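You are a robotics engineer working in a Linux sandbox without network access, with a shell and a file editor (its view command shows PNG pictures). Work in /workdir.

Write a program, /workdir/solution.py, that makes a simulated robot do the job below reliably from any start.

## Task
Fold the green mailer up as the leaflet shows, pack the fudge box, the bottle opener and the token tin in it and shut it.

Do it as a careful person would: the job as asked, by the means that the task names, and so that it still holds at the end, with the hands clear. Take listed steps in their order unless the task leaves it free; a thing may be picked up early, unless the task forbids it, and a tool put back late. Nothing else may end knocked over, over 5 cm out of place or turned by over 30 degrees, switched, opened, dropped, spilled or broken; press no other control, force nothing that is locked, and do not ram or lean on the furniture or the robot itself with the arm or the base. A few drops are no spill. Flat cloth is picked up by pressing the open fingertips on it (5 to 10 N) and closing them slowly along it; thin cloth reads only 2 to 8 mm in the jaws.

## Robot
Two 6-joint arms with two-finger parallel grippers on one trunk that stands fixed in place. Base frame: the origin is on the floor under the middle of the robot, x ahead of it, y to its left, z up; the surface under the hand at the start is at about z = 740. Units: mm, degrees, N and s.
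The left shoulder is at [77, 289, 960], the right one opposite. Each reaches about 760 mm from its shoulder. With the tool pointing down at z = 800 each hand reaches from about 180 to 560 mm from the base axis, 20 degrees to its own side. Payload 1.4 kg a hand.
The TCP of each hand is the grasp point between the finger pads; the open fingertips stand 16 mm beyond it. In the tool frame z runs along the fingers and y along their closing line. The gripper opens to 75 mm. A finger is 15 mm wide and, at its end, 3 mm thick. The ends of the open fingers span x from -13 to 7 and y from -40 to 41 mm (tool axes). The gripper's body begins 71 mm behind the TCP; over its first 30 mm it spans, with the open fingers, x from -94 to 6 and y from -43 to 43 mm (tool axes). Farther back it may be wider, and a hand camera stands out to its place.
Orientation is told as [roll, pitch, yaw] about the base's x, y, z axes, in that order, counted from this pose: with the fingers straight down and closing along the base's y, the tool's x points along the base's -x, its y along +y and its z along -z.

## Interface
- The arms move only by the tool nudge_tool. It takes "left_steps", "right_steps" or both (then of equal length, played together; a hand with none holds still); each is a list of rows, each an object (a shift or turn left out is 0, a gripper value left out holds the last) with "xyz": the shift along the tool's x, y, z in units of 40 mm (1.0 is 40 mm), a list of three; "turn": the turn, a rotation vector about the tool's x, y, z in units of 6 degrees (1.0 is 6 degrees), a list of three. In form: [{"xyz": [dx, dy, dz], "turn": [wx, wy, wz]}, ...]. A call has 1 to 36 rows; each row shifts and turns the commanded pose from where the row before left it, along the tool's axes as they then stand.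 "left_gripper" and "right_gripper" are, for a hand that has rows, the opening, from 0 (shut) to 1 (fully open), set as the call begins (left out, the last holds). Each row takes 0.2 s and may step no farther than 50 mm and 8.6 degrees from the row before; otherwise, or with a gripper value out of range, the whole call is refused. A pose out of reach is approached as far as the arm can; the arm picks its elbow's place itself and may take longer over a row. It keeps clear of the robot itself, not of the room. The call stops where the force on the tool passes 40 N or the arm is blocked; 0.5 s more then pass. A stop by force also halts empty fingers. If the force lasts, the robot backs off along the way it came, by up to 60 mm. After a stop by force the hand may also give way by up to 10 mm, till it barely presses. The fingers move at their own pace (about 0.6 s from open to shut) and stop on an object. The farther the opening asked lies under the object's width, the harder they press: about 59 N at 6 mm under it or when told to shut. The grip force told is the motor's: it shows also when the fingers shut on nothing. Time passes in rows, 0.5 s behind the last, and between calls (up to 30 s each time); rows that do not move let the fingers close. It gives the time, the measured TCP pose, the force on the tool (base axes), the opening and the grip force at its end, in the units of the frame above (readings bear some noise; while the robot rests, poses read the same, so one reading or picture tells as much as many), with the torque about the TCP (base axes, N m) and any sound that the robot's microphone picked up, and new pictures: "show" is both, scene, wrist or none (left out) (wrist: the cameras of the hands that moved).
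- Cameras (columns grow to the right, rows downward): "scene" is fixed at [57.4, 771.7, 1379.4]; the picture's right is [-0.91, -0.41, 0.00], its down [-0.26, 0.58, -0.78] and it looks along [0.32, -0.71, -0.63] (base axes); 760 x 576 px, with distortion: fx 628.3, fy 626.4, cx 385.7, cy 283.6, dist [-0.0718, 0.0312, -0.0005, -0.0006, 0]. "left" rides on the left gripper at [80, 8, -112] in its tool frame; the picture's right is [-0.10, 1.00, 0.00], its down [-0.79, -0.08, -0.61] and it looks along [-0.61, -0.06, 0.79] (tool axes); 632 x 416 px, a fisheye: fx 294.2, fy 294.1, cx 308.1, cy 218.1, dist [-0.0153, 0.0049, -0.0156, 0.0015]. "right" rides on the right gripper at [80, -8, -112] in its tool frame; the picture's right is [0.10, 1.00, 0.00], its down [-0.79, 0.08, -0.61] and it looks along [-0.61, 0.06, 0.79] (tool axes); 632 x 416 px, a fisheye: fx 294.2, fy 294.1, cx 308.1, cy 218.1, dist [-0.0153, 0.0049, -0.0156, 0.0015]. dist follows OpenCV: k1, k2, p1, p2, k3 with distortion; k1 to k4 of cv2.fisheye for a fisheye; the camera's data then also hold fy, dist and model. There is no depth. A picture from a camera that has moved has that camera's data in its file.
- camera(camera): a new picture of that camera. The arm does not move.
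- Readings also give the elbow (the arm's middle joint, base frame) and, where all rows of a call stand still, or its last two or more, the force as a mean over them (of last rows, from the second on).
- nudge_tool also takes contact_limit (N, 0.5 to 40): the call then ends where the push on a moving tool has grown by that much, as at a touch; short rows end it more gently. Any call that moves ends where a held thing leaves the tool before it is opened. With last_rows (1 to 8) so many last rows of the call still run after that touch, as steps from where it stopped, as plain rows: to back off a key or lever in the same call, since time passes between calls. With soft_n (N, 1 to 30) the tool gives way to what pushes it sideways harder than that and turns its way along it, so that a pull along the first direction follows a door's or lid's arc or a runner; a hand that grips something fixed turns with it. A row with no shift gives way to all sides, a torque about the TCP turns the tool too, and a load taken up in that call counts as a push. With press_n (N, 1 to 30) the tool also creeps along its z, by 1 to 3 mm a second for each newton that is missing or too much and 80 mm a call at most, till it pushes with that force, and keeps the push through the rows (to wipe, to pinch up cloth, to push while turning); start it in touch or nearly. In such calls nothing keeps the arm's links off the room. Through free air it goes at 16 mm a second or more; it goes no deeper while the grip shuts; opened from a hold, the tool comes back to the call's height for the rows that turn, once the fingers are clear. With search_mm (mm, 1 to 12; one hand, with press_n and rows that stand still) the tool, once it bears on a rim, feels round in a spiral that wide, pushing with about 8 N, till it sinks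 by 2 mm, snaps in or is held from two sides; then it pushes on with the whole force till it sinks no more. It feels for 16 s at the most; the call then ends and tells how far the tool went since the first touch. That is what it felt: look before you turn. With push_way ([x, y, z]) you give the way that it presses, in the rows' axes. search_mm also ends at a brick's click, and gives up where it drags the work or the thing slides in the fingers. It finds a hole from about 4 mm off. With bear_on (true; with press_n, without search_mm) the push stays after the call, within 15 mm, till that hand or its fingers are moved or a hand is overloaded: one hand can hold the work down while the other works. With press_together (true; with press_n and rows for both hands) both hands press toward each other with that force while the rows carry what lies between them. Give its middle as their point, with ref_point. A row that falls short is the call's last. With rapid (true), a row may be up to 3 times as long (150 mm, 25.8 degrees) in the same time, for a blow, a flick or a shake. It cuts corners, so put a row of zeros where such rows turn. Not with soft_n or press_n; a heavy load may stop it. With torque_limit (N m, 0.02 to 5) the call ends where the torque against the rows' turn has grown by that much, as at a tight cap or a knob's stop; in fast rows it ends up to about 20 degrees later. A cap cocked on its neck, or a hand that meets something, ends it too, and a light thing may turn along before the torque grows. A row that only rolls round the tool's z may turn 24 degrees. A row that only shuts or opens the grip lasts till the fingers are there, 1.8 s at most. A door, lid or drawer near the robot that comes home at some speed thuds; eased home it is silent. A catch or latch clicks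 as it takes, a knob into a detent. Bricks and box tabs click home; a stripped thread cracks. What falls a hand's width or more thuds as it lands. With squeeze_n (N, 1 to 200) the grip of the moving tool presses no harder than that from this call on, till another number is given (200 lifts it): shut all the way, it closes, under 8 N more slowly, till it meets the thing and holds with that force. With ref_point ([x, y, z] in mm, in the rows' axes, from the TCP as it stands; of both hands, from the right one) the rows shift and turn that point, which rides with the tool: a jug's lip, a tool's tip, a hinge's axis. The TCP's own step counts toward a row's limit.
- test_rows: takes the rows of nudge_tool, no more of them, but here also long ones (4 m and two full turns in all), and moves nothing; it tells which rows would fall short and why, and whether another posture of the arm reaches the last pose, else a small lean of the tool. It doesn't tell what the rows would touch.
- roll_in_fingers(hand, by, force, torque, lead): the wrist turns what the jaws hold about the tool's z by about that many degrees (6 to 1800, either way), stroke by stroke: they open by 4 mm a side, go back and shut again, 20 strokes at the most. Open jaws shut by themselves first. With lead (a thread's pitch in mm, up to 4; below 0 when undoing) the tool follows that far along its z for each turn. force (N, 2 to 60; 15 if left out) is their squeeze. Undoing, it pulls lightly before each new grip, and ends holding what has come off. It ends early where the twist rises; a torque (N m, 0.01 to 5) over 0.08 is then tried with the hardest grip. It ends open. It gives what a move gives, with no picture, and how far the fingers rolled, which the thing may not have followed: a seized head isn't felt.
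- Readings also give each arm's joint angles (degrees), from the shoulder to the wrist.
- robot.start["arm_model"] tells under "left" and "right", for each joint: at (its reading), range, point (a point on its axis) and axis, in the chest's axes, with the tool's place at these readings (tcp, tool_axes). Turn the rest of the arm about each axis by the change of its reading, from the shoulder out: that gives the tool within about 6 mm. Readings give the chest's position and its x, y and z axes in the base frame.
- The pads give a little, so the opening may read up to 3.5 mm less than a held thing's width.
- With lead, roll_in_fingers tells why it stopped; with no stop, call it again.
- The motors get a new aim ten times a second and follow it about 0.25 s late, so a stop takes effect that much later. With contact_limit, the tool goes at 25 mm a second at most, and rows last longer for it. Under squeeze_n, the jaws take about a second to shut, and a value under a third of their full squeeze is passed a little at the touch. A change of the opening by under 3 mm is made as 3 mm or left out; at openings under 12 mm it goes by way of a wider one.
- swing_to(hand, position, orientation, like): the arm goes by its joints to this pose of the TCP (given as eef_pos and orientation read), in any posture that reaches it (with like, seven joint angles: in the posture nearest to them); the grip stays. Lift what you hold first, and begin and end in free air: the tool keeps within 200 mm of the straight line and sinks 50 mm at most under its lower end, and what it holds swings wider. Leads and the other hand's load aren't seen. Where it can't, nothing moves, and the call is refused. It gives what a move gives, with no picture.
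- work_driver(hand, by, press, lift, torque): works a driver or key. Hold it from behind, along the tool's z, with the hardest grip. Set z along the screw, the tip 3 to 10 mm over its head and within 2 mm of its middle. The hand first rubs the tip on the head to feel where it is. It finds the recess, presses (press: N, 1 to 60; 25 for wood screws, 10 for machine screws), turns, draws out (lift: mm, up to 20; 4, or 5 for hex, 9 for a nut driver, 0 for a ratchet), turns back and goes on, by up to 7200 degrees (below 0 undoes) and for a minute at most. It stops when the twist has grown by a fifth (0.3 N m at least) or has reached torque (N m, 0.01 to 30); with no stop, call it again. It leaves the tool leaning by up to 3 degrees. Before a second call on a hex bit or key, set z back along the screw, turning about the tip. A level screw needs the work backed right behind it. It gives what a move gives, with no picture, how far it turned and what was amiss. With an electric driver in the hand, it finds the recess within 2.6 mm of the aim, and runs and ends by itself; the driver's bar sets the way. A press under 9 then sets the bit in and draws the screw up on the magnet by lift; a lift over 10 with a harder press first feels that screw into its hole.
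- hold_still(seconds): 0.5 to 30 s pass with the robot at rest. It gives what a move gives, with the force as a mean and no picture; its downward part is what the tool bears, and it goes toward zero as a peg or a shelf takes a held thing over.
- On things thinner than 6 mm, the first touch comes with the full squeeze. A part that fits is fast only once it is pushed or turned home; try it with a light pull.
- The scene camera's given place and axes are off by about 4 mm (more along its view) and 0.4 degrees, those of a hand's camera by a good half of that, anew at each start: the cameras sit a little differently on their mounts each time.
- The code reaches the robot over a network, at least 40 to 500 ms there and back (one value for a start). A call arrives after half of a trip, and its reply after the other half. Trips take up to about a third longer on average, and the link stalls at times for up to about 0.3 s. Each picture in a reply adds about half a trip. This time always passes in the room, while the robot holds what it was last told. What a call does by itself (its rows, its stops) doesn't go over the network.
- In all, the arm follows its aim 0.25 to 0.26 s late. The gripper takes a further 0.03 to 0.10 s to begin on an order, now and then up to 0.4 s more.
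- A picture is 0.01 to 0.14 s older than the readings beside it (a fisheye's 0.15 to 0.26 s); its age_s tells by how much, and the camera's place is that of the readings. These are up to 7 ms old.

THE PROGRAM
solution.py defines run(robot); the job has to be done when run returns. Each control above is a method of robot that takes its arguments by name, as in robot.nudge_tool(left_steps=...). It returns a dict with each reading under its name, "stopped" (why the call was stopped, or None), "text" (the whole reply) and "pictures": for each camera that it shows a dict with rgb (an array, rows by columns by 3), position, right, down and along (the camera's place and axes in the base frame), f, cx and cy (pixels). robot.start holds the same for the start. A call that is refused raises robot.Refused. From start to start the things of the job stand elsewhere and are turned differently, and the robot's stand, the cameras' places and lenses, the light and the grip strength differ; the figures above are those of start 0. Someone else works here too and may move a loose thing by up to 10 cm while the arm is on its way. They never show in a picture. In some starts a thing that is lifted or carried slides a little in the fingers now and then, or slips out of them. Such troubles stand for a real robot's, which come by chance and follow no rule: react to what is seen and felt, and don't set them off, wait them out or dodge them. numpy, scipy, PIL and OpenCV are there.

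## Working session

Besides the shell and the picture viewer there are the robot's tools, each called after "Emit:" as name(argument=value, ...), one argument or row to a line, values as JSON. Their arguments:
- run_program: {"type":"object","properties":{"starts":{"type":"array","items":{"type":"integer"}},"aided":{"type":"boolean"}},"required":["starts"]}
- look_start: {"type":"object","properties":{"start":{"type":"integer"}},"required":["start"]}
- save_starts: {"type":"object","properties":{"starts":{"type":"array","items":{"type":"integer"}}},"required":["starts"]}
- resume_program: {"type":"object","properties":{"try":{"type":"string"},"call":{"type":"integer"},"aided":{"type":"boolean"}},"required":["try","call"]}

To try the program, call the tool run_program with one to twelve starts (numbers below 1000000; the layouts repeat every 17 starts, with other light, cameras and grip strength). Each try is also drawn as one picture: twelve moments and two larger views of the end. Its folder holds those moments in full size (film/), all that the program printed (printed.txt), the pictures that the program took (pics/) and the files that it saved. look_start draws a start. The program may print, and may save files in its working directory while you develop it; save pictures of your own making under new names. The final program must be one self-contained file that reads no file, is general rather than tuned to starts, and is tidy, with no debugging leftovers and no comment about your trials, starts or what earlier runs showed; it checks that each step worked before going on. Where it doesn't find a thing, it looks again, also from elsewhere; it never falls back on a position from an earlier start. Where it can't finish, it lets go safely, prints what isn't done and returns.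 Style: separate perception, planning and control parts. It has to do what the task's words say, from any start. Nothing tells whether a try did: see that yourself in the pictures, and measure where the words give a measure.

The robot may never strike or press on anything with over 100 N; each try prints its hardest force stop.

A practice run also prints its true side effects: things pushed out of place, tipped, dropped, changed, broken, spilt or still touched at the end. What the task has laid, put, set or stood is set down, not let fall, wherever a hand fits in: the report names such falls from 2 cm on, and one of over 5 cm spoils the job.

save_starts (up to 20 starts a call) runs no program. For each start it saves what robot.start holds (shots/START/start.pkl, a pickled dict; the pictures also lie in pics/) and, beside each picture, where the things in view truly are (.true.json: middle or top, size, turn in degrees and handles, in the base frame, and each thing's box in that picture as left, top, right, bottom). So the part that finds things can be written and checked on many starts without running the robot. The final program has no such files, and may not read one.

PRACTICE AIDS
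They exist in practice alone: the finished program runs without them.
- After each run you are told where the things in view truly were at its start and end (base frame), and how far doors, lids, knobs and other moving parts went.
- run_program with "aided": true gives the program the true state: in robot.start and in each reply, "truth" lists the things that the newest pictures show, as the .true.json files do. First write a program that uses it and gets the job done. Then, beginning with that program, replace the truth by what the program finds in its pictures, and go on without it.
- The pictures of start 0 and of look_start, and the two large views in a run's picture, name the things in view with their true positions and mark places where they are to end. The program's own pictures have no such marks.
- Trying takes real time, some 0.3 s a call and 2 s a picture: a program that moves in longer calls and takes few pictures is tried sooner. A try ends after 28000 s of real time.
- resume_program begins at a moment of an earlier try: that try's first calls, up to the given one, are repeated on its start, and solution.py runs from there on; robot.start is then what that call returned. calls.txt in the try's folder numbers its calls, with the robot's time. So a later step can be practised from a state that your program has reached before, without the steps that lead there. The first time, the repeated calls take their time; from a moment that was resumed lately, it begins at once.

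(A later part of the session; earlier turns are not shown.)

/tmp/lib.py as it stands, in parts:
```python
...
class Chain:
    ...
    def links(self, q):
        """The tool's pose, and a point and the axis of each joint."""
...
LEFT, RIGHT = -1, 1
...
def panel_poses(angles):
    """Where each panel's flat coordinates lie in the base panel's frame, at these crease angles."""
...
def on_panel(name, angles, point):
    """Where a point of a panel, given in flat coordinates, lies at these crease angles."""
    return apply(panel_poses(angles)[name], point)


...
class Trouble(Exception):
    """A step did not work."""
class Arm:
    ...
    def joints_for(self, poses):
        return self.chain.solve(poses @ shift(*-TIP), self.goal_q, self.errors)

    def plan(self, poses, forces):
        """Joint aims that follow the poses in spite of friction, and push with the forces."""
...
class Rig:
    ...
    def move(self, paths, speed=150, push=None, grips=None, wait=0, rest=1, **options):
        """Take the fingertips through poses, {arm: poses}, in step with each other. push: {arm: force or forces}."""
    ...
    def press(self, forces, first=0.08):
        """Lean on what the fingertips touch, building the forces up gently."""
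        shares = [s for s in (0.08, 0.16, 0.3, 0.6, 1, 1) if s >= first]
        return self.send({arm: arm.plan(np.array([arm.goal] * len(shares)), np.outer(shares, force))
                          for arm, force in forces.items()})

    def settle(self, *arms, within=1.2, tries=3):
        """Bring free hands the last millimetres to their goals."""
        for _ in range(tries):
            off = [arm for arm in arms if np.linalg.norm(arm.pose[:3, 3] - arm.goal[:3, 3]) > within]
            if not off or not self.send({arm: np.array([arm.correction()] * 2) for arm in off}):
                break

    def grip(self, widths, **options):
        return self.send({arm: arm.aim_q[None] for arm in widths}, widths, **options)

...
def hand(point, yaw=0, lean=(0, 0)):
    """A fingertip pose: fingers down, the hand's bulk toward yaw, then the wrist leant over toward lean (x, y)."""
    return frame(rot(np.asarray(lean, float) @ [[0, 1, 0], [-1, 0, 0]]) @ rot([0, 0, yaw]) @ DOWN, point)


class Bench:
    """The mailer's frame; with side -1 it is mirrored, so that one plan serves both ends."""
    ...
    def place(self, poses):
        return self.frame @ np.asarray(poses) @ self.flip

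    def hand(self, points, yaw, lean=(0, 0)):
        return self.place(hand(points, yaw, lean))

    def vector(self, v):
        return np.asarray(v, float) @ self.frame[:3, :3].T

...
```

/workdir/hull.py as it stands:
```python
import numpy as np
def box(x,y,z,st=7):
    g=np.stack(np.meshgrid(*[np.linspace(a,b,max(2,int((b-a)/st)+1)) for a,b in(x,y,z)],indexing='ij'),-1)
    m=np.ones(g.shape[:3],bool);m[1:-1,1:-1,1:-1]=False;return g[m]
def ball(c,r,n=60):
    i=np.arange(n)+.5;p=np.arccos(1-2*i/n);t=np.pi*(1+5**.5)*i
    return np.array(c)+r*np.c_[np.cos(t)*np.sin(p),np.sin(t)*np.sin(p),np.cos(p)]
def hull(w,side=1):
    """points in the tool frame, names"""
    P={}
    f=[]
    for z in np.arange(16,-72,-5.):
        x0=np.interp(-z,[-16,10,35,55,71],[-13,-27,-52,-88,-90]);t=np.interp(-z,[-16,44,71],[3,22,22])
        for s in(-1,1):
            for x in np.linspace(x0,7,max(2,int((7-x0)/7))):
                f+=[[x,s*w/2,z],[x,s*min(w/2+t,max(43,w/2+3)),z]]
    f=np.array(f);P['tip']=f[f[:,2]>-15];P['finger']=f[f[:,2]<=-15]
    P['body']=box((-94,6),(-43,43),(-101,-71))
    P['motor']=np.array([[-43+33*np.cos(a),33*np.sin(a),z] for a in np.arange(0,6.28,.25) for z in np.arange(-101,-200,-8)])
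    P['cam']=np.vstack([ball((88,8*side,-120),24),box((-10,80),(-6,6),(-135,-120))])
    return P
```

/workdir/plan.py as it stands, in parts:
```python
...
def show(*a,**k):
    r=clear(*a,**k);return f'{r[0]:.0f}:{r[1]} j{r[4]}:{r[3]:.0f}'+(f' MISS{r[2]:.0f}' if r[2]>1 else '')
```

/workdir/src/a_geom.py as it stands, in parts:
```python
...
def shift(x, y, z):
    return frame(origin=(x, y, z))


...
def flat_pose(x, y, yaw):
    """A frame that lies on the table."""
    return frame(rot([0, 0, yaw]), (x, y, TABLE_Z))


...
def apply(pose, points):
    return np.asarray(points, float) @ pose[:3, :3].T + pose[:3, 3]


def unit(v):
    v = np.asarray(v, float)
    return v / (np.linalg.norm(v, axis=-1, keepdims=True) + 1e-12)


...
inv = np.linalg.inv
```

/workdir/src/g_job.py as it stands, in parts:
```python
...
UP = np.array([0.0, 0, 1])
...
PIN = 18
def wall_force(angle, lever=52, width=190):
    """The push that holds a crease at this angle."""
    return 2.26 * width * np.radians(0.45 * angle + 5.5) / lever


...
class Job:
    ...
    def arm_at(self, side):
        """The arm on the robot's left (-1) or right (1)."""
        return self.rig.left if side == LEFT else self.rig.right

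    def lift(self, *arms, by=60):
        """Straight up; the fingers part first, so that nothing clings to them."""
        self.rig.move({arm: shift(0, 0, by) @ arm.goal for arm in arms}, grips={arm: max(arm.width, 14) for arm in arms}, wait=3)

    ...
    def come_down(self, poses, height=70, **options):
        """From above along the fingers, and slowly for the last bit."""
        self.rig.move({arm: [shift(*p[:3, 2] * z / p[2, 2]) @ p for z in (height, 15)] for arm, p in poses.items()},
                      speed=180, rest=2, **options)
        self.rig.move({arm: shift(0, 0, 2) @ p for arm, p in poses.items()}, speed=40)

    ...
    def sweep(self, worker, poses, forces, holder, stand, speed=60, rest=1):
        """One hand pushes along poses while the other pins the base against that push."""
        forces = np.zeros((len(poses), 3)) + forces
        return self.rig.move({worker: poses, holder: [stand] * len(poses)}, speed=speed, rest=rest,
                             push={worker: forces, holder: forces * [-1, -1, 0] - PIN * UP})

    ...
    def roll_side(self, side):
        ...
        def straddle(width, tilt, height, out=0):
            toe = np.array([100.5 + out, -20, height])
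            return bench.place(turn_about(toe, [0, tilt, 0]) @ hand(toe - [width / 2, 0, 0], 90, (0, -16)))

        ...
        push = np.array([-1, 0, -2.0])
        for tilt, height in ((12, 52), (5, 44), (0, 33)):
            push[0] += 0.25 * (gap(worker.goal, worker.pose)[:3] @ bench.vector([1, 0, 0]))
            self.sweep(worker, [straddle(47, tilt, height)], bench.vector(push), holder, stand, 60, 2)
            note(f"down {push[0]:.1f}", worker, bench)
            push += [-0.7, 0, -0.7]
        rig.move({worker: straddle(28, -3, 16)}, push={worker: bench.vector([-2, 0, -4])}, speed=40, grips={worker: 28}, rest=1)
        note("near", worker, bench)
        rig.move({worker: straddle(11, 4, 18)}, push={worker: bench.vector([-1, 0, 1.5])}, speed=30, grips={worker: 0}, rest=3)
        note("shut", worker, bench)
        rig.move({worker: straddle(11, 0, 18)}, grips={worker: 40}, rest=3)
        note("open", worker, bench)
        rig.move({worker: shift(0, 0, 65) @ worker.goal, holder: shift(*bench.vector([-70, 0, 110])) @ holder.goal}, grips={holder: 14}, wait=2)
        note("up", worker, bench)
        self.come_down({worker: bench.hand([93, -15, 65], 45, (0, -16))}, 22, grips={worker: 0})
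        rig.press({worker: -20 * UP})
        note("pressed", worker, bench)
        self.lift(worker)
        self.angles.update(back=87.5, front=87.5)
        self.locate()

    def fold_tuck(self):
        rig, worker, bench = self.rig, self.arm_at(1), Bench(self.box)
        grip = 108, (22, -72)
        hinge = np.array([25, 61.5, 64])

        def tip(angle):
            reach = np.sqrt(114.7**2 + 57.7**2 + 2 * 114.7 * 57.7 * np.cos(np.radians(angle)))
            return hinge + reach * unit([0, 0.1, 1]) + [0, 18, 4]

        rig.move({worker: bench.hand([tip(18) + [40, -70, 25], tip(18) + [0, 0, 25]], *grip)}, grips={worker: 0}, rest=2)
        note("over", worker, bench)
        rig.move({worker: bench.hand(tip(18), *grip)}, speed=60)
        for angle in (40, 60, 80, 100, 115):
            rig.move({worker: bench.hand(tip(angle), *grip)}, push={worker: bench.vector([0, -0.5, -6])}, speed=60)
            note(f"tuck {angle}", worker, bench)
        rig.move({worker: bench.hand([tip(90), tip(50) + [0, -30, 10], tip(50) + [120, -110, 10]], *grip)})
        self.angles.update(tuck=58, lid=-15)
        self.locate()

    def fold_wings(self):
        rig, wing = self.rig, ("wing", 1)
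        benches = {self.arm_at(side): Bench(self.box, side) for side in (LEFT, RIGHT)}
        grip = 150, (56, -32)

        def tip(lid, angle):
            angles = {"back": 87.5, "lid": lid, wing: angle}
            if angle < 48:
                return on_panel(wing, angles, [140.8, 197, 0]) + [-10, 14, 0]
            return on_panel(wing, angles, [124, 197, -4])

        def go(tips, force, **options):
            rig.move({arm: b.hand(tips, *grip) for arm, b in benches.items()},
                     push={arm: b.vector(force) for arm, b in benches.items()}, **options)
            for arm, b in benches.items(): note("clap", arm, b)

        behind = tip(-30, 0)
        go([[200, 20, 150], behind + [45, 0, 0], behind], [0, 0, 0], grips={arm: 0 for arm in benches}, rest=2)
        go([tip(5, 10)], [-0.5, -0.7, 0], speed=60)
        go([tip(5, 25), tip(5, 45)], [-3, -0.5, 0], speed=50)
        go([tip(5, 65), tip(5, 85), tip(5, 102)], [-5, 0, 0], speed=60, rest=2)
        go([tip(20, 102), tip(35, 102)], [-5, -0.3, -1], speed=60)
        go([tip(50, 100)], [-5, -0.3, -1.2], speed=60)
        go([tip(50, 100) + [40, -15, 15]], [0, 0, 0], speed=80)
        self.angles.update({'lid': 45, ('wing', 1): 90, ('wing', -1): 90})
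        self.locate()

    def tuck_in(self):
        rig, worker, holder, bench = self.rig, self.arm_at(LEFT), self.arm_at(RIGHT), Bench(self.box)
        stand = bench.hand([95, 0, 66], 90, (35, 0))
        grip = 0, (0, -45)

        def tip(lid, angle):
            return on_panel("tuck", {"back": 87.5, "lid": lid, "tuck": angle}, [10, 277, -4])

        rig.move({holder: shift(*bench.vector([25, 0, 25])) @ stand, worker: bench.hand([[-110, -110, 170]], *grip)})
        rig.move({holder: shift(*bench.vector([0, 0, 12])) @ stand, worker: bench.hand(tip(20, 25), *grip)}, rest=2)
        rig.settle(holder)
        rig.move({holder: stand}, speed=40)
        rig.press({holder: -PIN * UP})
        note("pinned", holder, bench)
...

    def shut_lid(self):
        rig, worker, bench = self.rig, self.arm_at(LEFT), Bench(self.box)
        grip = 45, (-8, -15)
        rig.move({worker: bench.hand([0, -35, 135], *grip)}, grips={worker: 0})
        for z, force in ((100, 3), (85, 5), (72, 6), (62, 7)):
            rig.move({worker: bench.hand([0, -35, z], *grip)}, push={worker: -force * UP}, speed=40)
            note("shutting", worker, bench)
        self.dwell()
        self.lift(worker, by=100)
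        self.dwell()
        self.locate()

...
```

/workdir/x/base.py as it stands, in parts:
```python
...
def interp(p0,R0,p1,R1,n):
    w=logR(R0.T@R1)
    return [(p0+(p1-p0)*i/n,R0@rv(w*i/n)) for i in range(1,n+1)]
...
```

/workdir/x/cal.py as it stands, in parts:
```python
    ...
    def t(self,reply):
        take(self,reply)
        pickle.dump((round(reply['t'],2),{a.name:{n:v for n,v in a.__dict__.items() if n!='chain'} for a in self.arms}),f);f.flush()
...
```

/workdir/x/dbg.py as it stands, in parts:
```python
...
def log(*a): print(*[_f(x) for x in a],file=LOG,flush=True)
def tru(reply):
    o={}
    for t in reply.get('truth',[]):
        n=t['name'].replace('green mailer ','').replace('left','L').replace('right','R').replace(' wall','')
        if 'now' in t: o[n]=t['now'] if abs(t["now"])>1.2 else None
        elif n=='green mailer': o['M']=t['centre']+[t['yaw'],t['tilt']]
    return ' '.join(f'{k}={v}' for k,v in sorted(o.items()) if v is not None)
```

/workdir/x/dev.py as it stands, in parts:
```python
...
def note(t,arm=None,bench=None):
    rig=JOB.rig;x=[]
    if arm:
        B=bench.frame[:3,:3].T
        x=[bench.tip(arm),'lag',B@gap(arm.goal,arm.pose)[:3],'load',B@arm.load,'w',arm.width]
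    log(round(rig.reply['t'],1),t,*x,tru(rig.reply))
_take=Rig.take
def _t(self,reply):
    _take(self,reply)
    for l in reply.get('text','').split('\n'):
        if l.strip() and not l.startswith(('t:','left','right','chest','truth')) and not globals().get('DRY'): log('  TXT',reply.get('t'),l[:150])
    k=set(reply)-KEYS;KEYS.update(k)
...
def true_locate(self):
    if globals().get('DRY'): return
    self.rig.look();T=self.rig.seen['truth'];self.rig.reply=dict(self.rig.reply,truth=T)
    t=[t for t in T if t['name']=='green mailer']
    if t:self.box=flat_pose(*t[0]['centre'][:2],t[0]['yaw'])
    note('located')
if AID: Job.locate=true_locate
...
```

```bash
cd /workdir; python3 - <<'E'
s=open('src/g_job.py').read()
a=s.index('        rig.move({worker: straddle(11, 4, 18)}');b=s.index('        self.angles.update(back=87.5')
s=s[:a]+'''        rig.move({worker: straddle(11, 0, 20)}, push={worker: bench.vector([-1, 0, 0])}, speed=30, grips={worker: 0}, rest=3)
        note("shut", worker, bench)
        rig.move({worker: straddle(11, -5, 18)}, push={worker: -8 * UP}, speed=30, grips={worker: 0}, squeeze_n=16)
        note("tilt", worker, bench)
        rig.move({worker: straddle(11, -3, 9)}, push={worker: -18 * UP}, speed=15)
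        note("dragged", worker, bench)
        rig.move({worker: straddle(11, 0, 18)}, grips={worker: 45}, rest=3)
        note("open", worker, bench)
        rig.grip({worker: 0}, squeeze_n=9)
        note("felt", worker, bench)
        rig.grip({worker: 45}, squeeze_n=200)
        rig.move({worker: straddle(11, 5, 85)})
        note("up", worker, bench)
        self.come_down({worker: bench.hand([92, -15, 65], 50, (14, -16))}, 22, grips={worker: 0})
        rig.press({worker: -20 * UP})
        note("pressed", worker, bench)
        self.lift(worker, holder, by=100)
'''+s[b:]
open('src/g_job.py','w').write(s)
s=open('x/dev.py').read()
s=s.replace("'w',arm.width]","'w',arm.width,'F',[int(np.linalg.norm(a.force)) for a in rig.arms]]").replace("('t:','left','right','chest','truth')","('t:','left','right','chest','truth','stops so','stopped in')")
open('x/dev.py','w').write(s)
E
./mk 35 "raise_side -1" "shut_lid" | grep -v "shut_lid\|wings"
```

```text
resume 035_start16 call 226 t 466.8 466.8 raise_side_-1.pkl
dry ok 60 calls 119 s
roll_side rig.move({worker: straddle(28, -3, 16)}, push={worker: bench: 17 j5m-j5m
roll_side rig.move({worker: straddle(11, -5, 18)}, push={worker: -8 * : 19 j5m-j5m
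roll_side rig.move({worker: straddle(11, -3, 9)}, push={worker: -18 * : 21 j5m-j5m
tuck_in rig.move({worker: bench.hand([tip(70, 113) + [0, -25, 15], [: right lid:finger=10 ('wing', 1):finger=9
```

Emit:
resume_program(
  try="035_start16",
  call=226,
  aided=true,
)

```text
start 16: the program ran to its end; ended at 596 s after 66 calls; force stops 0; side effects: none; picture: runs/038_start16/film.png
truly, at the start (base frame, mm): green mailer middle [448.0, 8.0, 741.0], turned -94.0 degrees; fudge box middle [599.0, 433.0, 748.0], turned 173.0 degrees; green mailer inside top [452.0, 7.0, 743.0], turned -94.0 degrees; bottle opener middle [699.0, -274.0, 748.0], turned -14.0 degrees; token tin middle [587.0, -212.0, 748.0], turned 62.0 degrees; green mailer left front ear middle [367.0, 134.0, 741.0], turned to -0.0 degrees (shut 90.0, open 0.0); green mailer front wall middle [358.0, 13.0, 741.0], turned to -0.0 degrees (shut 90.0, open 0.0); green mailer left outer wall middle [456.0, 137.0, 741.0], turned to -0.0 degrees (shut 90.0, open 0.0); green mailer left wall top middle [459.0, 172.0, 741.0], turned to 0.0 degrees (shut 90.0, open 0.0); green mailer right front ear middle [351.0, -108.0, 741.0], turned to -0.0 degrees (shut 90.0, open 0.0); green mailer left inner wall middle [461.0, 206.0, 741.0], turned to 0.0 degrees (shut 90.0, open 0.0); green mailer left back ear middle [545.0, 123.0, 741.0], turned to 0.0 degrees (shut 90.0, open 0.0); green mailer right outer wall middle [440.0, -122.0, 741.0], turned to -0.0 degrees (shut 90.0, open 0.0); green mailer back wall middle [538.0, 2.0, 741.0], turned to -0.0 degrees (shut 90.0, open 0.0); green mailer right wall top middle [437.0, -157.0, 741.0], turned to 0.0 degrees (shut 90.0, open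 0.0); green mailer right inner wall middle [435.0, -191.0, 741.0], turned to 0.0 degrees (shut 90.0, open 0.0)
truly, at the end (base frame, mm): green mailer middle [215.0, -16.0, 113.0], turned -86.0 degrees; fudge box middle [599.0, 433.0, 748.0], turned 173.0 degrees; green mailer inside top [215.0, -16.0, 108.0], turned -86.0 degrees; bottle opener middle [699.0, -274.0, 748.0], turned -14.0 degrees; token tin middle [587.0, -212.0, 748.0], turned 62.0 degrees
truly, parts that move: green mailer left front ear turns from 90 (shut) to 0 (open) degrees: -0 at the start, -0 to 90.1 on the way, 90 at the end; green mailer front wall turns from 90 (shut) to 0 (open) degrees: -0 at the start, -0 to 89.4 on the way, 89.3 at the end; green mailer left outer wall turns from 90 (shut) to 0 (open) degrees: -0 at the start, -0 to 90.4 on the way, 89.6 at the end; green mailer left wall top turns from 90 (shut) to 0 (open) degrees: 0 at the start, 0 to 99.7 on the way, 91.3 at the end; green mailer right front ear turns from 90 (shut) to 0 (open) degrees: -0 at the start, -0 to 89.5 on the way, 89.5 at the end; green mailer left inner wall turns from 90 (shut) to 0 (open) degrees: 0 at the start, 0 to 113.5 on the way, 88 at the end; green mailer left back ear turns from 90 (shut) to 0 (open) degrees: 0 at the start, 0 to 90.1 on the way, 89.5 at the end; green mailer right outer wall turns from 90 (shut) to 0 (open) degrees: -0 at the start, -0 to 89.6 on the way, 89.6 at the end
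```

```bash
cd /workdir; ./lg | cut -c1-220 | tail -n +10
```

```text
503.7 down -0 [75.1 -18.4 58.2] lag [2.4 -1.6 -1.3] load [-0.3 0.4 -4.6] w 46.9 F [6 25] | L top=87.4
505.6 down -0.1 [73.6 -18 47.9] lag [3.5 -2 -1.9] load [0.1 0.3 -4.6] w 46.9 F [6 25] | L inner=13.8 L top=99.5
507.3 down 0.1 [73 -18.1 32.6] lag [4 -1.9 0.4] load [1.3 -0.8 -2.1] w 46.9 F [6 25] | L inner=31.7
508.9 near [81.5 -18.8 18.4] lag [5 -1.2 -3.1] load [-1.4 0.6 -5.7] w 28.1 F [7 25] | L inner=59.8
511.1 shut [91.7 -17.5 19] lag [3.3 -2.5 1] load [0.1 -1.4 2] w 8.2 F [8 26] | L inner=113.5 L top=66.4
512.9 tilt [90.6 -18.8 17.4] lag [4.5 -1.2 0.2] load [1.3 -1.1 -4.7] w 9.2 F [9 24] | L inner=109.7 L top=70.4
  TXT 514.5 heard: click click | 
514.5 dragged [89.8 -19.4 7] lag [5.2 -0.6 1.7] load [1.5 -1.4 -16.1] w 9.6 F [20 26] | L inner=100 L top=80.4
516.4 open [95.6 -19 18.9] lag [-0.6 -1 -0.9] load [-0.2 0 -0.3] w 45.5 F [5 26] | L inner=98.8
519.8 felt [93.1 -18.5 19] lag [1.9 -1.5 -1] load [0.5 -0.5 0.6] w 9.2 F [4 25] | 
522.8 up [91.9 -17.6 88.4] lag [3.1 -2.4 -2.9] load [0.9 -1 1.3] w 45.2 F [2 25] | 
529.4 pressed [90.3 -19.8 63.5] lag [1.7 4.8 3.5] load [-0.2 1 -19.2] w 0 F [25 24] | L inner=88.4 L top=91.9
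532 located | back=89.2 lid=-10.3 L front ear=_ L inner=_ L outer=_ L back ear=_
== fold_wings 532 | 
537.6 clap [126.9 111.7 124.7] lag [3.9 5.4 2.1] load [1.1 -0.4 1.8] w 0 F [2 3] | L back ear=89.5 L inner=88 L outer=89.6 R front ear=_ front=_ back=_
537.6 clap [129.2 112.4 124.5] lag [1.6 4.7 2.3] load [-0.1 0.4 -0.3] w 0 F [2 3] | 
539.7 clap [129.3 63 138.7] lag [0.9 1.4 0.1] load [-1 0.5 0] w 0 F [5 5] | M=[378 -3 742 -91 1] lid=-8.6
539.7 clap [128.5 63.5 138.6] lag [1.8 0.9 0.2] load [-1.1 0.4 -1.1] w 0 F [5 5] | 
541.7 clap [105.4 28.6 141.9] lag [10.6 6.8 -4.4] load [-1.1 0.9 -0.6] w 0 F [6 6] | L wing=1.5 M=[344 -2 741 -88 10] R wing=1.5 tuck flap=18.3 L inner=_
541.7 clap [104.8 28.3 141.7] lag [11.2 7.1 -4.2] load [-1.5 1.2 -1.1] w 0 F [6 6] | 
  TXT 543.5 heard: thud | 
543.5 clap [66.7 10.1 143.1] lag [17.8 11.2 -5.6] load [1.1 -0.6 0.8] w 0 F [3 3] | M=[215 -15 113 -85 103] R back ear=_ R inner=_ R outer=_ R top=_ L top=_ lid=_ L back ear=_ L outer=_ L wing=_ R wing=_ tuck flap=_
543.5 clap [69.1 9.1 141.7] lag [15.4 12.1 -4.1] load [-1.7 1.3 -0.8] w 0 F [3 3] | 
545.4 clap [70.3 -24.3 107.6] lag [14.2 14.3 -0.1] load [0.5 -0.1 1.2] w 0 F [3 3] | M=[214 -17 113 -86 102]
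545.4 clap [71.9 -23.5 108] lag [12.6 13.4 -0.6] load [-2.6 1.7 -1.3] w 0 F [3 3] | 
546.9 clap [72.6 -33.4 87.8] lag [13.2 14.6 -0.4] load [0.3 0 1.2] w 0 F [3 4] | 
546.9 clap [74 -32.3 87.5] lag [11.8 13.5 -0.2] load [-2.7 1.6 -1.7] w 0 F [3 4] | 
548.6 clap [124 -33.4 104] lag [1.8 -0.4 -1.6] load [4.7 -3.9 3.1] w 0 F [6 6] | 
548.6 clap [125.2 -30.9 104.7] lag [0.6 -2.9 -2.4] load [1.8 -1.9 0.6] w 0 F [6 6] | 
548.6 located | 
== tuck_in 548.6 | 
STOP None ["left hand out of reach approached as far as the arm can: row 10 (row 10: the arm would meet the robot's body; short by 16 mm and 4 degrees)"] | 
561.6 pinned [125.3 -6.6 36.6] lag [-30.3 6.6 29.4] load [-0.3 1 -4.4] w 0 F [6 3] | 
563.9 tuck 45 20 [9.6 -54.1 169.7] lag [0.4 5 2.4] load [1.3 -0.5 -1.4] w 0 F [4 2] | 
565.3 tuck 50 35 [8.2 -66.6 144.9] lag [1.8 4.6 7.3] load [1.6 -0.9 -1.3] w 0 F [2 3] | 
STOP None ["left hand out of reach approached as far as the arm can: row 2 (row 2: the arm would meet the robot's body; short by 3 mm and 0 degrees)"] | 
566.6 tuck 52 52 [5.5 -67.8 129.3] lag [0 0 0] load [-0.9 -0 1.6] w 0 F [2 2] | 
STOP None ["left hand out of reach approached as far as the arm can: row 1 (row 1: the arm would meet the robot's body; short by 17 mm and 2 degrees)"] | 
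567.6 tuck 52 70 [6 -68.1 127] lag [0 0 0] load [-0.6 0.2 -0.8] w 0 F [3 2] | 
STOP None ["left hand out of reach approached as far as the arm can: row 1 (row 1: the arm would meet the robot's body; short by 15 mm and 1 degrees)"] | 
568.6 tuck 52 86 [5.5 -68 125.9] lag [0 0 0] load [-0.6 -1.4 1.3] w 0 F [1 1] | 
STOP None ["left hand out of reach approached as far as the arm can: row 1 (row 1: the arm would meet the robot's body; short by 27 mm and 4 degrees)"] | 
569.7 tuck 52 100 [5.4 -68.1 125.8] lag [0 0 0] load [-0.7 -1.6 1.6] w 0 F [1 2] | 
STOP None ["left hand out of reach approached as far as the arm can: row 1 (row 1: the arm would meet the robot's body; short by 34 mm and 6 degrees)" "right hand out of reach approached as far as the arm can: row 1 (row
570.8 tuck 54 112 [5.4 -68.1 125.7] lag [0 0 0] load [-0.7 -1.6 1.6] w 0 F [2 2] | 
STOP None ["left hand out of reach approached as far as the arm can: row 1 (row 1: the arm would meet the robot's body; short by 36 mm and 7 degrees)" "right hand out of reach approached as far as the arm can: row 1 (row
571.8 tuck 62 113 [5.4 -68.2 125.8] lag [0 0 0] load [-0.6 -1.6 1.6] w 0 F [2 2] | 
STOP None ["left hand out of reach approached as far as the arm can: row 1 (row 1: the arm would meet the robot's body; short by 38 mm and 7 degrees)" "right hand out of reach approached as far as the arm can: row 1 (row
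572.9 tuck 70 113 [5.3 -68.3 125.7] lag [0 0 0] load [-0.6 -1.6 1.6] w 0 F [2 3] | 
STOP None ["left hand out of reach approached as far as the arm can: row 1 (row 1: the arm would meet the robot's body; short by 10 mm and 2 degrees)"] | 
574.4 located | 
== shut_lid 574.4 | 
STOP None ["left hand out of reach approached as far as the arm can: row 1 (row 1: the arm would meet the robot's body; short by 6 mm and 1 degrees)"] | 
578.8 shutting [-6.1 -40 120.1] lag [0 0 0] load [-1.9 -0.3 4.7] w 0 F [2 3] | 
STOP None ["left hand out of reach approached as far as the arm can: row 1 (row 1: the arm would meet the robot's body; short by 29 mm and 3 degrees)"] | 
579.8 shutting [-6.4 -40.2 118] lag [0 0 0] load [-1 -0.7 3.4] w 0 F [2 3] | 
STOP None ["left hand out of reach approached as far as the arm can: row 1 (row 1: the arm would meet the robot's body; short by 32 mm and 4 degrees)"] | 
580.9 shutting [-6.5 -40.2 117.8] lag [0 0 0] load [-0.6 -0.5 2.8] w 0 F [1 3] | 
STOP None ["left hand out of reach approached as far as the arm can: row 1 (row 1: the arm would meet the robot's body; short by 35 mm and 4 degrees)"] | 
581.9 shutting [-6.6 -40.2 117.7] lag [0 0 0] load [-0.6 -0.5 2.8] w 0 F [2 2] | 
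587.8 held | 
STOP None ["left hand out of reach approached as far as the arm can: row 1 (row 1: the arm would meet the robot's body; short by 9 mm and 2 degrees)"] | 
595.1 held | 
595.1 located | 
== end 595.1 | 
```

```bash
cd /workdir
cat > /tmp/p.py <<'E'
exec(open('/workdir/plan.py').read())
w=('wing',1)
for bx in (400,440):
  box=flat_pose(bx,0,-90);B=Bench(box,1)
  for lam in (25,35,45):
    g=inv(panel_poses({'back':90})[w])@hand([119,59,136],180,(lam,0))
    o=[]
    for phi,th in((-10,0),(-10,50),(-10,100),(20,100),(40,100),(55,100)):
        A={'back':90,'lid':phi,'tuck':18,w:th};P=B.place(panel_poses(A)[w]@g)
        o.append(show(1,P,box,A,names=('lid','tuck'),w=3))
    print(bx,lam,' | '.join(o))
E
python3 /tmp/p.py
```

```text
400 25 8:finger-tuck j4:12 | 1:finger-tuck j4:38 | 0:finger-tuck j4:30 | 0:finger-tuck j3:52 | 0:finger-tuck j3:31 | -6:cam-table j4:9
400 35 19:finger-tuck j4:18 | 5:finger-tuck j4:54 | 0:finger-tuck j4:43 | 0:finger-tuck j3:45 | 0:finger-tuck j3:27 | -32:cam-table j4:2 MISS110
400 45 32:finger-lid j4:24 | 21:finger-tuck j3:63 | 3:finger-tuck j4:56 | 3:finger-tuck j3:37 | -1:motor-stand j4:2 MISS3 | -54:cam-table j4:2 MISS265
440 25 8:finger-tuck j4:2 MISS49 | 1:finger-tuck j4:32 | 0:finger-tuck j4:24 | 0:finger-tuck j5:59 | 0:finger-tuck j3:37 | -6:cam-table j4:10
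440 35 19:finger-tuck j4:6 | 5:finger-tuck j4:50 | 0:finger-tuck j4:40 | 0:finger-tuck j5:50 | 0:finger-tuck j4:32 | -32:cam-table j4:2 MISS92
440 45 32:finger-lid j4:14 | 21:finger-tuck j4:67 | 3:finger-tuck j4:54 | 3:finger-tuck j5:42 | 0:cam-table j4:3 | -54:cam-table j4:2 MISS232
```

```bash
cd /workdir; python3 - <<'E'
s=open('src/g_job.py').read()
a=s.index('    def fold_tuck');b=s.index('    def shut_lid')
s=s[:a]+'''    def fold_wings(self):
        rig, wing = self.rig, ("wing", 1)
        benches = {self.arm_at(side): Bench(self.box, side) for side in (LEFT, RIGHT)}
        on_wing = inv(panel_poses({"back": 90})[wing]) @ hand([122, 59, 136], 180, (35, 0))

        def hold(lid, angle, back=0):
            return panel_poses({"back": 89, "lid": lid, wing: angle})[wing] @ on_wing @ shift(0, 0, -back)

        def go(poses, **options):
            rig.move({arm: b.place(poses) for arm, b in benches.items()}, **options)
            for arm, b in benches.items(): note("wing", arm, b)

        go([hand([175, -20, 150], 135, (30, -10)), shift(25, 0, 0) @ hold(-7, 0, 50)], grips={arm: 65 for arm in benches})
        go([hold(-7, 0)], speed=80, rest=2)
        rig.grip({arm: 0 for arm in benches})
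        go([hold(-5, a) for a in np.linspace(0, 50, 4)], speed=120)
        go([hold(-3, a) for a in np.linspace(50, 103, 4)], speed=120, rest=2)
        go([hold(a, 103) for a in (10, 22)], speed=100)
        go([hold(a, 101) for a in (32, 42)], speed=100, rest=2)
        self.angles.update({"lid": 42, ("wing", 1): 90, ("wing", -1): 90})
        self.held = hold(42, 95, 55)

    def tuck_in(self):
        rig, worker, holder, bench = self.rig, self.arm_at(LEFT), self.arm_at(RIGHT), Bench(self.box)
        stand = bench.hand([95, 5, 66], 90, (35, -5))

        def tip(lid, angle):
            return on_panel("tuck", {"back": 89, "lid": lid, "tuck": angle}, [0, 277, -4])

        def pose(lid, angle):
            return bench.hand(tip(lid, angle), 0, (-10, -np.interp(lid + angle, [60, 160], [22, 45])))

        rig.grip({worker: 22})
        note("let go", worker, bench)
        rig.move({worker: [Bench(self.box, LEFT).place(self.held), bench.hand([-135, -70, 190], 45, (-20, -40)), shift(-0, 0, 45) @ pose(42, 18)]})
        rig.move({worker: pose(44, 22)}, grips={worker: 0}, wait=3, speed=60, push={worker: -1 * UP})
        note("on tuck", worker, bench)
        rig.grip({holder: 22})
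        rig.move({holder: [bench.place(self.held), bench.hand([150, -40, 130], 90, (30, -30)), shift(*bench.vector([25, 0, 25])) @ stand]})
        rig.move({holder: shift(*bench.vector([0, 0, 12])) @ stand}, grips={holder: 0}, wait=2, rest=2)
        rig.settle(holder)
        rig.move({holder: stand}, speed=40)
        rig.press({holder: -PIN * UP})
        note("pinned", holder, bench)
        for lid, angle in ((50, 35), (52, 52), (52, 70), (52, 86), (52, 100), (54, 112), (62, 113), (70, 113)):
            force = wall_force(angle, 40, 165) * unit(tip(lid, angle + 1) - tip(lid, angle - 1)) - 1.5 * UP * (lid > 55)
            self.sweep(worker, [pose(lid, angle)], bench.vector(force), holder, stand, 60)
            note(f"tuck {lid} {angle}", worker, bench)
        rig.move({worker: [shift(*bench.vector(v)) @ pose(70, 113) for v in ([0, -25, 15], [0, -25, 75])]})
        rig.move({holder: [shift(*bench.vector(v)) @ stand for v in ([20, 0, 20], [90, 0, 70])]}, grips={holder: 14}, wait=2)
        self.angles.update(lid=70, tuck=110)
        self.locate()

'''+s[b:]
open('src/g_job.py','w').write(s)
s=open('x/dev.py').read()
s=s.replace("    if t:self.box=flat_pose(*t[0]['centre'][:2],t[0]['yaw'])","    if t:self.box=flat_pose(*t[0]['centre'][:2],t[0]['yaw'])\n    if t and t[0]['centre'][2]<700: raise Trouble('fell')")
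s=s.replace("    s=[l","    s=[l").replace("    log(round(rig.reply['t'],1),t,*x,tru(rig.reply))","    log(round(rig.reply['t'],1),t,*x,tru(rig.reply))\n    if any(x['name']=='green mailer' and x['centre'][2]<700 for x in rig.reply.get('truth',[])): raise Trouble('fell')")
open('x/dev.py','w').write(s)
E
./mk 38 "fold_wings" "shut_lid"
```

```text
resume 038_start16 call 256 t 532.0 532.0 fold_wings.pkl
dry ok 33 calls 72 s
fold_wings go([hold(-3, a) for a in np.linspace(50, 103, 4)], speed=120 >rig.move({arm: b.place(poses) : -15 j5m-j5m
fold_wings go([hold(a, 103) for a in (10, 22)], speed=100) >rig.move({arm: b.place(poses) : -16 j5m-j5m
fold_wings go([hold(a, 101) for a in (32, 42)], speed=100, rest=2) >rig.move({arm: b.place(poses) : -12 j5m-j5m
tuck_in rig.grip({worker: 22}): 6 j5m-j5m
tuck_in rig.grip({worker: 22}): left tuck:finger=1
tuck_in rig.move({worker: [Bench(box, LEFT).place(held), b: stand -24 left cam
tuck_in rig.move({worker: pose(44, 22)}, grips={worker: 0}, wait=3, : -19 bodyB-j5m
tuck_in rig.grip({holder: 22}): -19 bodyB-j5m
tuck_in rig.grip({holder: 22}): right tuck:finger=1
tuck_in rig.move({holder: [bench.place(held), bench.hand([150, : -3 bodyB-j5m
tuck_in rig.move({holder: [bench.place(held), bench.hand([150, : stand -4 right cam
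tuck_in sweep(worker, [pose(lid, angle)], bench.vector(force), : left tuck:finger=10
tuck_in rig.move({holder: [shift(*bench.vector(v)) @ stand for v in : right ('wing', 1):finger=9
shut_lid rig.move({worker: bench.hand([0, -35, z], *grip)}, push={wor: left lid:finger=9 tuck:finger=9
shut_lid rig.move({worker: bench.hand([0, -35, z], *grip)}, push={wor: left lid:finger=1 tuck:finger=2
shut_lid rig.move({worker: bench.hand([0, -35, z], *grip)}, push={wor: left lid:finger=0 tuck:finger=0
shut_lid lift(worker, by=100) >self.rig.move({arm: shift(0, 0: left lid:finger=0 tuck:finger=0
```

```bash
cd /workdir; cat >> plan.py <<'E'
p0=np.array([[-3,0,5,12],[-25,0,-35,25],[-43,25,-85,30],[-43,-25,-85,30],[-70,0,-85,28],[-43,0,-130,32],[85,8,-118,25],[30,0,-118,20],[-43,0,-166,35]],float)
RAD=np.r_[p0[:,3],35,30,35,32,32];NM=['tip','fing','bodyA','bodyB','bodyC','motor','cam','boom','j5','j5m','j5n','j4','fore1','fore2']
def sph(side,pose):
    a=ARM[side];q=a.joints_for(pose[None])[0][0]
    P,pts,ax=a.chain.links(q);c=apply(P,p0[:,:3]*[1,-side,1])
    j4,el=pts[3],pts[2];w=c[8];out=ax[4]*np.sign(ax[4]@(pts[4]-w))
    return np.vstack([c,w+65*out,j4+50*out,j4,j4+.2*(el-j4),j4+.45*(el-j4)])
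def apart(L,R):
    d=np.linalg.norm(sph(-1,L)[:,None]-sph(1,R),axis=-1)-RAD[:,None]-RAD;i=np.unravel_index(d.argmin(),d.shape)
    return f'{d.min():.0f}:{NM[i[0]]}-{NM[i[1]]}'
E
cat > /tmp/p.py <<'E'
exec(open('/workdir/plan.py').read())
w=('wing',1)
def P(box,side,lam,phi,th):
    g=inv(panel_poses({'back':90})[w])@hand([122,59,136],180,(lam,0));return Bench(box,side).place(panel_poses({'back':90,'lid':phi,w:th})[w]@g)
box=flat_pose(400,0,-90)
for phi in (0,20,40): print(phi,apply(inv(box),sph(1,P(box,1,35,phi,95)))[[6,8,9,10,11,12]].tolist().__repr__().replace('.','.')[:0],np.round(apply(inv(box),sph(1,P(box,1,35,phi,95)))[[6,8,9,10,11,12]]).tolist())
for bx,by,yaw in ((400,0,-90),(360,0,-90),(440,0,-90),(400,0,-70),(400,0,-110),(400,80,-90),(400,-100,-70),(400,100,-70)):
  box=flat_pose(bx,by,yaw)
  for l1,l2 in ((35,35),(25,25),(25,42)):
    print(bx,by,yaw,l1,l2,[apart(P(box,-1,l1,phi,th),P(box,1,l2,phi,th)) for th in (88,96) for phi in (0,20,40)])
E
python3 /tmp/p.py
```

```text
0  [[78.0, -121.0, 198.0], [78.0, -44.0, 312.0], [43.0, 1.0, 343.0], [72.0, -37.0, 402.0], [99.0, -72.0, 378.0], [127.0, -109.0, 397.0]]
20  [[77.0, -155.0, 129.0], [77.0, -122.0, 261.0], [44.0, -89.0, 307.0], [88.0, -132.0, 350.0], [114.0, -157.0, 316.0], [141.0, -184.0, 348.0]]
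40  [[77.0, -163.0, 51.0], [77.0, -178.0, 187.0], [55.0, -161.0, 246.0], [114.0, -205.0, 265.0], [131.0, -217.0, 220.0], [144.0, -226.0, 268.0]]
400 0 -90 35 35 ['46:j5m-j5m', '49:j5m-j5m', '67:bodyB-bodyB', '12:j5m-j5m', '13:j5m-j5m', '35:j5m-j5m']
400 0 -90 25 25 ['44:j5m-j5m', '41:j5m-j5m', '52:j5m-j5m', '20:j5m-j5m', '17:j5m-j5m', '26:j5m-j5m']
400 0 -90 25 42 ['62:j5m-j5m', '63:j5m-j5m', '73:bodyB-bodyB', '33:j5m-j5m', '33:j5m-j5m', '51:j5m-j5m']
360 0 -90 35 35 ['39:j5m-j5m', '39:j5m-j5m', '60:j5m-j5m', '5:j5m-j5m', '2:j5m-j5m', '21:j5m-j5m']
360 0 -90 25 25 ['37:j5m-j5m', '32:j5m-j5m', '40:j5m-j5m', '14:j5m-j5m', '8:j5m-j5m', '13:j5m-j5m']
360 0 -90 25 42 ['55:j5m-j5m', '54:j5m-j5m', '71:j5m-j5m', '28:j5m-j5m', '24:j5m-j5m', '39:j5m-j5m']
440 0 -90 35 35 ['52:j5m-j5m', '57:j5m-j5m', '67:bodyB-bodyB', '19:j5m-j5m', '22:j5m-j5m', '44:j5m-j5m']
440 0 -90 25 25 ['49:j5m-j5m', '49:j5m-j5m', '61:j5m-j5m', '26:j5m-j5m', '25:j5m-j5m', '36:j5m-j5m']
440 0 -90 25 42 ['67:j5m-j5m', '70:j5m-j5m', '71:bodyB-bodyB', '39:j5m-j5m', '41:j5m-j5m', '56:bodyB-bodyB']
400 0 -70 35 35 ['51:j5m-j5m', '50:j5m-j5m', '53:j5m-j5m', '20:j5m-j5m', '20:j5m-j5m', '19:j5m-j5']
400 0 -70 25 25 ['49:j5m-j5m', '46:j5m-j5m', '48:j5m-j5m', '27:j5m-j5m', '25:j5m-j5m', '28:j5m-j5m']
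400 0 -70 25 42 ['55:j5m-j5m', '51:j5m-j5m', '52:j5m-j5m', '26:j5m-j5m', '21:j5m-j5m', '20:j5m-j5m']
400 0 -110 35 35 ['51:j5m-j5m', '50:j5m-j5m', '53:j5m-j5m', '20:j5m-j5m', '20:j5m-j5m', '19:j5-j5m']
400 0 -110 25 25 ['49:j5m-j5m', '46:j5m-j5m', '48:j5m-j5m', '27:j5m-j5m', '25:j5m-j5m', '28:j5m-j5m']
400 0 -110 25 42 ['60:j5-j5m', '58:j5-j5m', '63:j5-j5m', '30:j5-j5m', '28:j5-j5m', '29:j5-j5m']
400 80 -90 35 35 ['49:j5m-j5m', '52:j5m-j5m', '67:bodyB-bodyB', '16:j5m-j5m', '16:j5m-j5m', '36:j5m-j5m']
400 80 -90 25 25 ['47:j5m-j5m', '45:j5m-j5m', '54:j5m-j5m', '24:j5m-j5m', '21:j5m-j5m', '28:j5m-j5m']
400 80 -90 25 42 ['68:j5m-j5m', '70:j5m-j5m', '71:bodyB-bodyB', '41:j5m-j5m', '41:j5m-j5m', '56:bodyB-bodyB']
400 -100 -70 35 35 ['54:j5m-j5', '50:j5m-j5', '47:j5m-j5', '24:j5m-j5', '19:j5m-j5', '18:j5m-j5']
400 -100 -70 25 25 ['54:j5m-j5', '49:j5m-j5', '45:j5m-j5', '33:j5m-j5', '27:j5m-j5', '23:j5m-j5']
400 -100 -70 25 42 ['59:j5m-j5m', '54:j5m-j5m', '51:j5m-j5m', '29:j5m-j5m', '24:j5m-j5m', '22:j5m-j5m']
400 100 -70 35 35 ['49:j5m-j5m', '50:j5m-j5m', '64:j5m-j5m', '16:j5m-j5m', '16:j5m-j5m', '27:j5m-j5m']
400 100 -70 25 25 ['47:j5m-j5m', '44:j5m-j5m', '49:j5m-j5m', '24:j5m-j5m', '21:j5m-j5m', '25:j5m-j5m']
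400 100 -70 25 42 ['61:j5m-j5m', '59:j5m-j5m', '68:j5m-j5m', '32:j5m-j5m', '29:j5m-j5m', '36:j5m-j5m']
```

```bash
cd /workdir; python3 - <<'E'
s=open('src/g_job.py').read()
a=s.index('        on_wing = inv(');b=s.index('    def tuck_in')
s=s[:a]+'''        leans = {rig.left: 38, rig.right: 30}

        def hold(arm, lid, angle):
            on_wing = inv(panel_poses({"back": 90})[wing]) @ hand([122, 59, 136], 180, (leans[arm], 0))
            return benches[arm].place(panel_poses({"back": 89, "lid": lid, wing: angle})[wing] @ on_wing)

        def go(stages, **options):
            rig.move({arm: [hold(arm, *stage) for stage in stages] for arm in benches}, **options)
            for arm, b in benches.items(): note("wing", arm, b)

        rig.move({arm: [b.hand([175, -20, 150], 135, (30, -10)), shift(*b.vector([60, 0, 25])) @ hold(arm, -7, 0)]
                  for arm, b in benches.items()}, grips={arm: 65 for arm in benches})
        go([(-7, 0)], speed=80, rest=2)
        rig.grip({arm: 0 for arm in benches})
        go([(-5, a) for a in np.linspace(0, 50, 4)], speed=120)
        go([(-3, a) for a in np.linspace(50, 95, 4)], speed=120, rest=2)
        go([(10, 95), (22, 96)], speed=100)
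        go([(32, 96), (40, 96)], speed=100, rest=2)
        self.angles.update({"lid": 40, ("wing", 1): 90, ("wing", -1): 90})

    def leave_wing(self, side):
        arm, bench = self.arm_at(side), Bench(self.box, side)
        self.rig.grip({arm: 20})
        out = shift(*bench.vector([0, -28, 22])) @ arm.goal
        self.rig.move({arm: [out, shift(*bench.vector([45, -5, 15])) @ out, bench.hand([160, -50, 150], 90, (25, -35))]})

'''+s[b:]
s=s.replace('''        rig.grip({worker: 22})
        note("let go", worker, bench)
        rig.move({worker: [Bench(self.box, LEFT).place(self.held), bench.hand([-135, -70, 190], 45, (-20, -40)), shift(-0, 0, 45) @ pose(42, 18)]})
''','''        self.leave_wing(LEFT)
        note("let go", worker, bench)
        rig.move({worker: [bench.hand([-135, -50, 215], 45, (-25, -30)), shift(0, 0, 45) @ pose(42, 18)]})
''')
s=s.replace('''        rig.grip({holder: 22})
        rig.move({holder: [bench.place(self.held), bench.hand([150, -40, 130], 90, (30, -30)), shift(*bench.vector([25, 0, 25])) @ stand]})
''','''        self.leave_wing(RIGHT)
        rig.move({holder: shift(*bench.vector([25, 0, 25])) @ stand})
''')
s=s.replace('''"tuck": angle}, [0, 277, -4])''','''"tuck": angle}, [np.interp(angle, [22, 60], [-30, -20]), 277, -4])''').replace("tip(lid, angle), 0, (-10, -np","tip(lid, angle), 0, (-22, -np")
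open('src/g_job.py','w').write(s)
E
./mk 38 "fold_wings" "shut_lid" | grep -v shut_lid
```

```text
resume 038_start16 call 256 t 532.0 532.0 fold_wings.pkl
dry ok 36 calls 76 s
fold_wings go([(-3, a) for a in np.linspace(50, 95, 4)], speed=120, res >rig.move({arm: [hold(arm, *sta: right tuck:finger=6
fold_wings go([(10, 95), (22, 96)], speed=100) >rig.move({arm: [hold(arm, *sta: 21 j5m-j5m
tuck_in leave_wing(LEFT) >self.rig.grip({arm: 20}): left tuck:finger=2
tuck_in leave_wing(LEFT) >self.rig.move({arm: [out, shif: stand 1 left cam
tuck_in rig.move({worker: pose(44, 22)}, grips={worker: 0}, wait=3, : -5 bodyB-j5m
tuck_in leave_wing(RIGHT) >self.rig.grip({arm: 20}): -5 bodyB-j5m
tuck_in leave_wing(RIGHT) >self.rig.grip({arm: 20}): right tuck:finger=0
tuck_in leave_wing(RIGHT) >self.rig.move({arm: [out, shif: -5 bodyB-j5m
tuck_in leave_wing(RIGHT) >self.rig.move({arm: [out, shif: stand 9 right cam
tuck_in leave_wing(RIGHT) >self.rig.move({arm: [out, shif: right tuck:finger=3
tuck_in sweep(worker, [pose(lid, angle)], bench.vector(force), : left tuck:finger=8
tuck_in rig.move({holder: [shift(*bench.vector(v)) @ stand for v in : right ('wing', 1):finger=9
```

```bash
cd /workdir; python3 - <<'E'
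s=open('src/g_job.py').read()
s=s.replace('''        out = shift(*bench.vector([0, -28, 22])) @ arm.goal
        self.rig.move({arm: [out, shift(*bench.vector([45, -5, 15])) @ out, bench.hand([160, -50, 150], 90, (25, -35))]})
''','''        out = shift(*bench.vector([0, -19, 30])) @ arm.goal
        self.rig.move({arm: [out, shift(*bench.vector([40, 6, 12])) @ out, bench.hand([165, -30, 150], 90, (25, -30))]})
''')
a=s.index('        rig.move({worker: [bench.hand([-135, -50, 215]');b=s.index('        self.leave_wing(RIGHT)')
s=s[:a]+'''        on_lid = [bench.hand(on_panel("lid", {"back": 89, "lid": a}, [-45, 205, -3]), 90, (-22, -5)) for a in (38, 42, 57)]
        rig.move({worker: [shift(*bench.vector(v)) @ on_lid[0] for v in ([-110, 10, 45], [0, 10, 30])]})
        rig.move({worker: on_lid[1]}, grips={worker: 0}, speed=60, push={worker: -1.5 * UP})
        note("on lid", worker, bench)
'''+s[b:]
s=s.replace('''        rig.move({holder: shift(*bench.vector([25, 0, 25])) @ stand})
''','''        note("let go", worker, bench)
        rig.move({worker: on_lid[2]}, speed=60, push={worker: -3 * UP})
        note("lid down", worker, bench)
        rig.move({holder: shift(*bench.vector([25, 0, 25])) @ stand})
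''')
s=s.replace('''        note("pinned", holder, bench)
''','''        note("pinned", holder, bench)
        rig.move({worker: [shift(0, 0, 75) @ on_lid[2], shift(0, 0, 25) @ pose(30, 18)]})
        note("above tuck", worker, bench)
''')
s=s.replace("for lid, angle in ((50, 35),","for lid, angle in ((48, 22), (50, 35),")
s=s.replace("[np.interp(angle, [22, 60], [-30, -20]), 277, -4]","[5, 277, -4]").replace("tip(lid, angle), 0, (-22, -np","tip(lid, angle), 0, (-15, -np")
open('src/g_job.py','w').write(s)
E
./mk 38 "fold_wings" "shut_lid" | grep -v shut_lid
```

```text
resume 038_start16 call 256 t 532.0 532.0 fold_wings.pkl
dry ok 39 calls 81 s
fold_wings go([(-3, a) for a in np.linspace(50, 95, 4)], speed=120, res >rig.move({arm: [hold(arm, *sta: right tuck:finger=6
fold_wings go([(10, 95), (22, 96)], speed=100) >rig.move({arm: [hold(arm, *sta: 21 j5m-j5m
tuck_in leave_wing(LEFT) >self.rig.grip({arm: 20}): left tuck:finger=2
tuck_in leave_wing(LEFT) >self.rig.move({arm: [out, shif: stand 19 left cam
tuck_in leave_wing(LEFT) >self.rig.move({arm: [out, shif: left tuck:finger=3
tuck_in rig.move({worker: on_lid[1]}, grips={worker: 0}, speed=60, p: left lid:finger=7 tuck:finger=8
tuck_in leave_wing(RIGHT) >self.rig.grip({arm: 20}): right tuck:finger=0
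tuck_in leave_wing(RIGHT) >self.rig.move({arm: [out, shif: right tuck:finger=0
tuck_in rig.move({worker: on_lid[2]}, speed=60, push={worker: -3 * U: left lid:finger=0 tuck:finger=0 ('wing', -1):finger=9
tuck_in rig.move({worker: [shift(0, 0, 75) @ on_lid[2], shift(0, 0, : left tuck:finger=9
tuck_in sweep(worker, [pose(lid, angle)], bench.vector(force), : left tuck:finger=10
tuck_in rig.move({holder: [shift(*bench.vector(v)) @ stand for v in : right ('wing', 1):finger=9
```

Emit:
resume_program(
  try="038_start16",
  call=256,
  aided=true,
)

```text
start 16: the program ran to its end; ended at 583 s after 23 calls; force stops 0; side effects: invite box on the floor; picture: runs/039_start16/film.png
truly, at the start (base frame, mm): green mailer middle [448.0, 8.0, 741.0], turned -94.0 degrees; fudge box middle [599.0, 433.0, 748.0], turned 173.0 degrees; green mailer inside top [452.0, 7.0, 743.0], turned -94.0 degrees; bottle opener middle [699.0, -274.0, 748.0], turned -14.0 degrees; token tin middle [587.0, -212.0, 748.0], turned 62.0 degrees; green mailer left front ear middle [367.0, 134.0, 741.0], turned to -0.0 degrees (shut 90.0, open 0.0); green mailer front wall middle [358.0, 13.0, 741.0], turned to -0.0 degrees (shut 90.0, open 0.0); green mailer left outer wall middle [456.0, 137.0, 741.0], turned to -0.0 degrees (shut 90.0, open 0.0); green mailer left wall top middle [459.0, 172.0, 741.0], turned to 0.0 degrees (shut 90.0, open 0.0); green mailer right front ear middle [351.0, -108.0, 741.0], turned to -0.0 degrees (shut 90.0, open 0.0); green mailer left inner wall middle [461.0, 206.0, 741.0], turned to 0.0 degrees (shut 90.0, open 0.0); green mailer left back ear middle [545.0, 123.0, 741.0], turned to 0.0 degrees (shut 90.0, open 0.0); green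 mailer right outer wall middle [440.0, -122.0, 741.0], turned to -0.0 degrees (shut 90.0, open 0.0); green mailer back wall middle [538.0, 2.0, 741.0], turned to -0.0 degrees (shut 90.0, open 0.0); green mailer right wall top middle [437.0, -157.0, 741.0], turned to 0.0 degrees (shut 90.0, open 0.0); green mailer right inner wall middle [435.0, -191.0, 741.0], turned to 0.0 degrees (shut 90.0, open 0.0)
truly, at the end (base frame, mm): green mailer middle [295.0, -94.0, 143.0], turned -105.0 degrees; fudge box middle [599.0, 433.0, 748.0], turned 173.0 degrees; green mailer inside top [294.0, -94.0, 139.0], turned -105.0 degrees; bottle opener middle [699.0, -274.0, 748.0], turned -14.0 degrees; token tin middle [587.0, -212.0, 748.0], turned 62.0 degrees
truly, parts that move: green mailer left front ear turns from 90 (shut) to 0 (open) degrees: -0 at the start, -0 to 90.1 on the way, 89.5 at the end; green mailer front wall turns from 90 (shut) to 0 (open) degrees: -0 at the start, -0 to 89.5 on the way, 89.5 at the end; green mailer left outer wall turns from 90 (shut) to 0 (open) degrees: -0 at the start, -0 to 90.4 on the way, 89.6 at the end; green mailer left wall top turns from 90 (shut) to 0 (open) degrees: 0 at the start, 0 to 99.7 on the way, 91.1 at the end; green mailer right front ear turns from 90 (shut) to 0 (open) degrees: -0 at the start, -0 to 89.5 on the way, 89.5 at the end; green mailer left inner wall turns from 90 (shut) to 0 (open) degrees: 0 at the start, 0 to 113.5 on the way, 88.3 at the end; green mailer left back ear turns from 90 (shut) to 0 (open) degrees: 0 at the start, 0 to 90.1 on the way, 89.5 at the end; green mailer right outer wall turns from 90 (shut) to 0 (open) degrees: -0 at the start, -0 to 89.6 on the way, 89.6 at the end
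trouble fell
```

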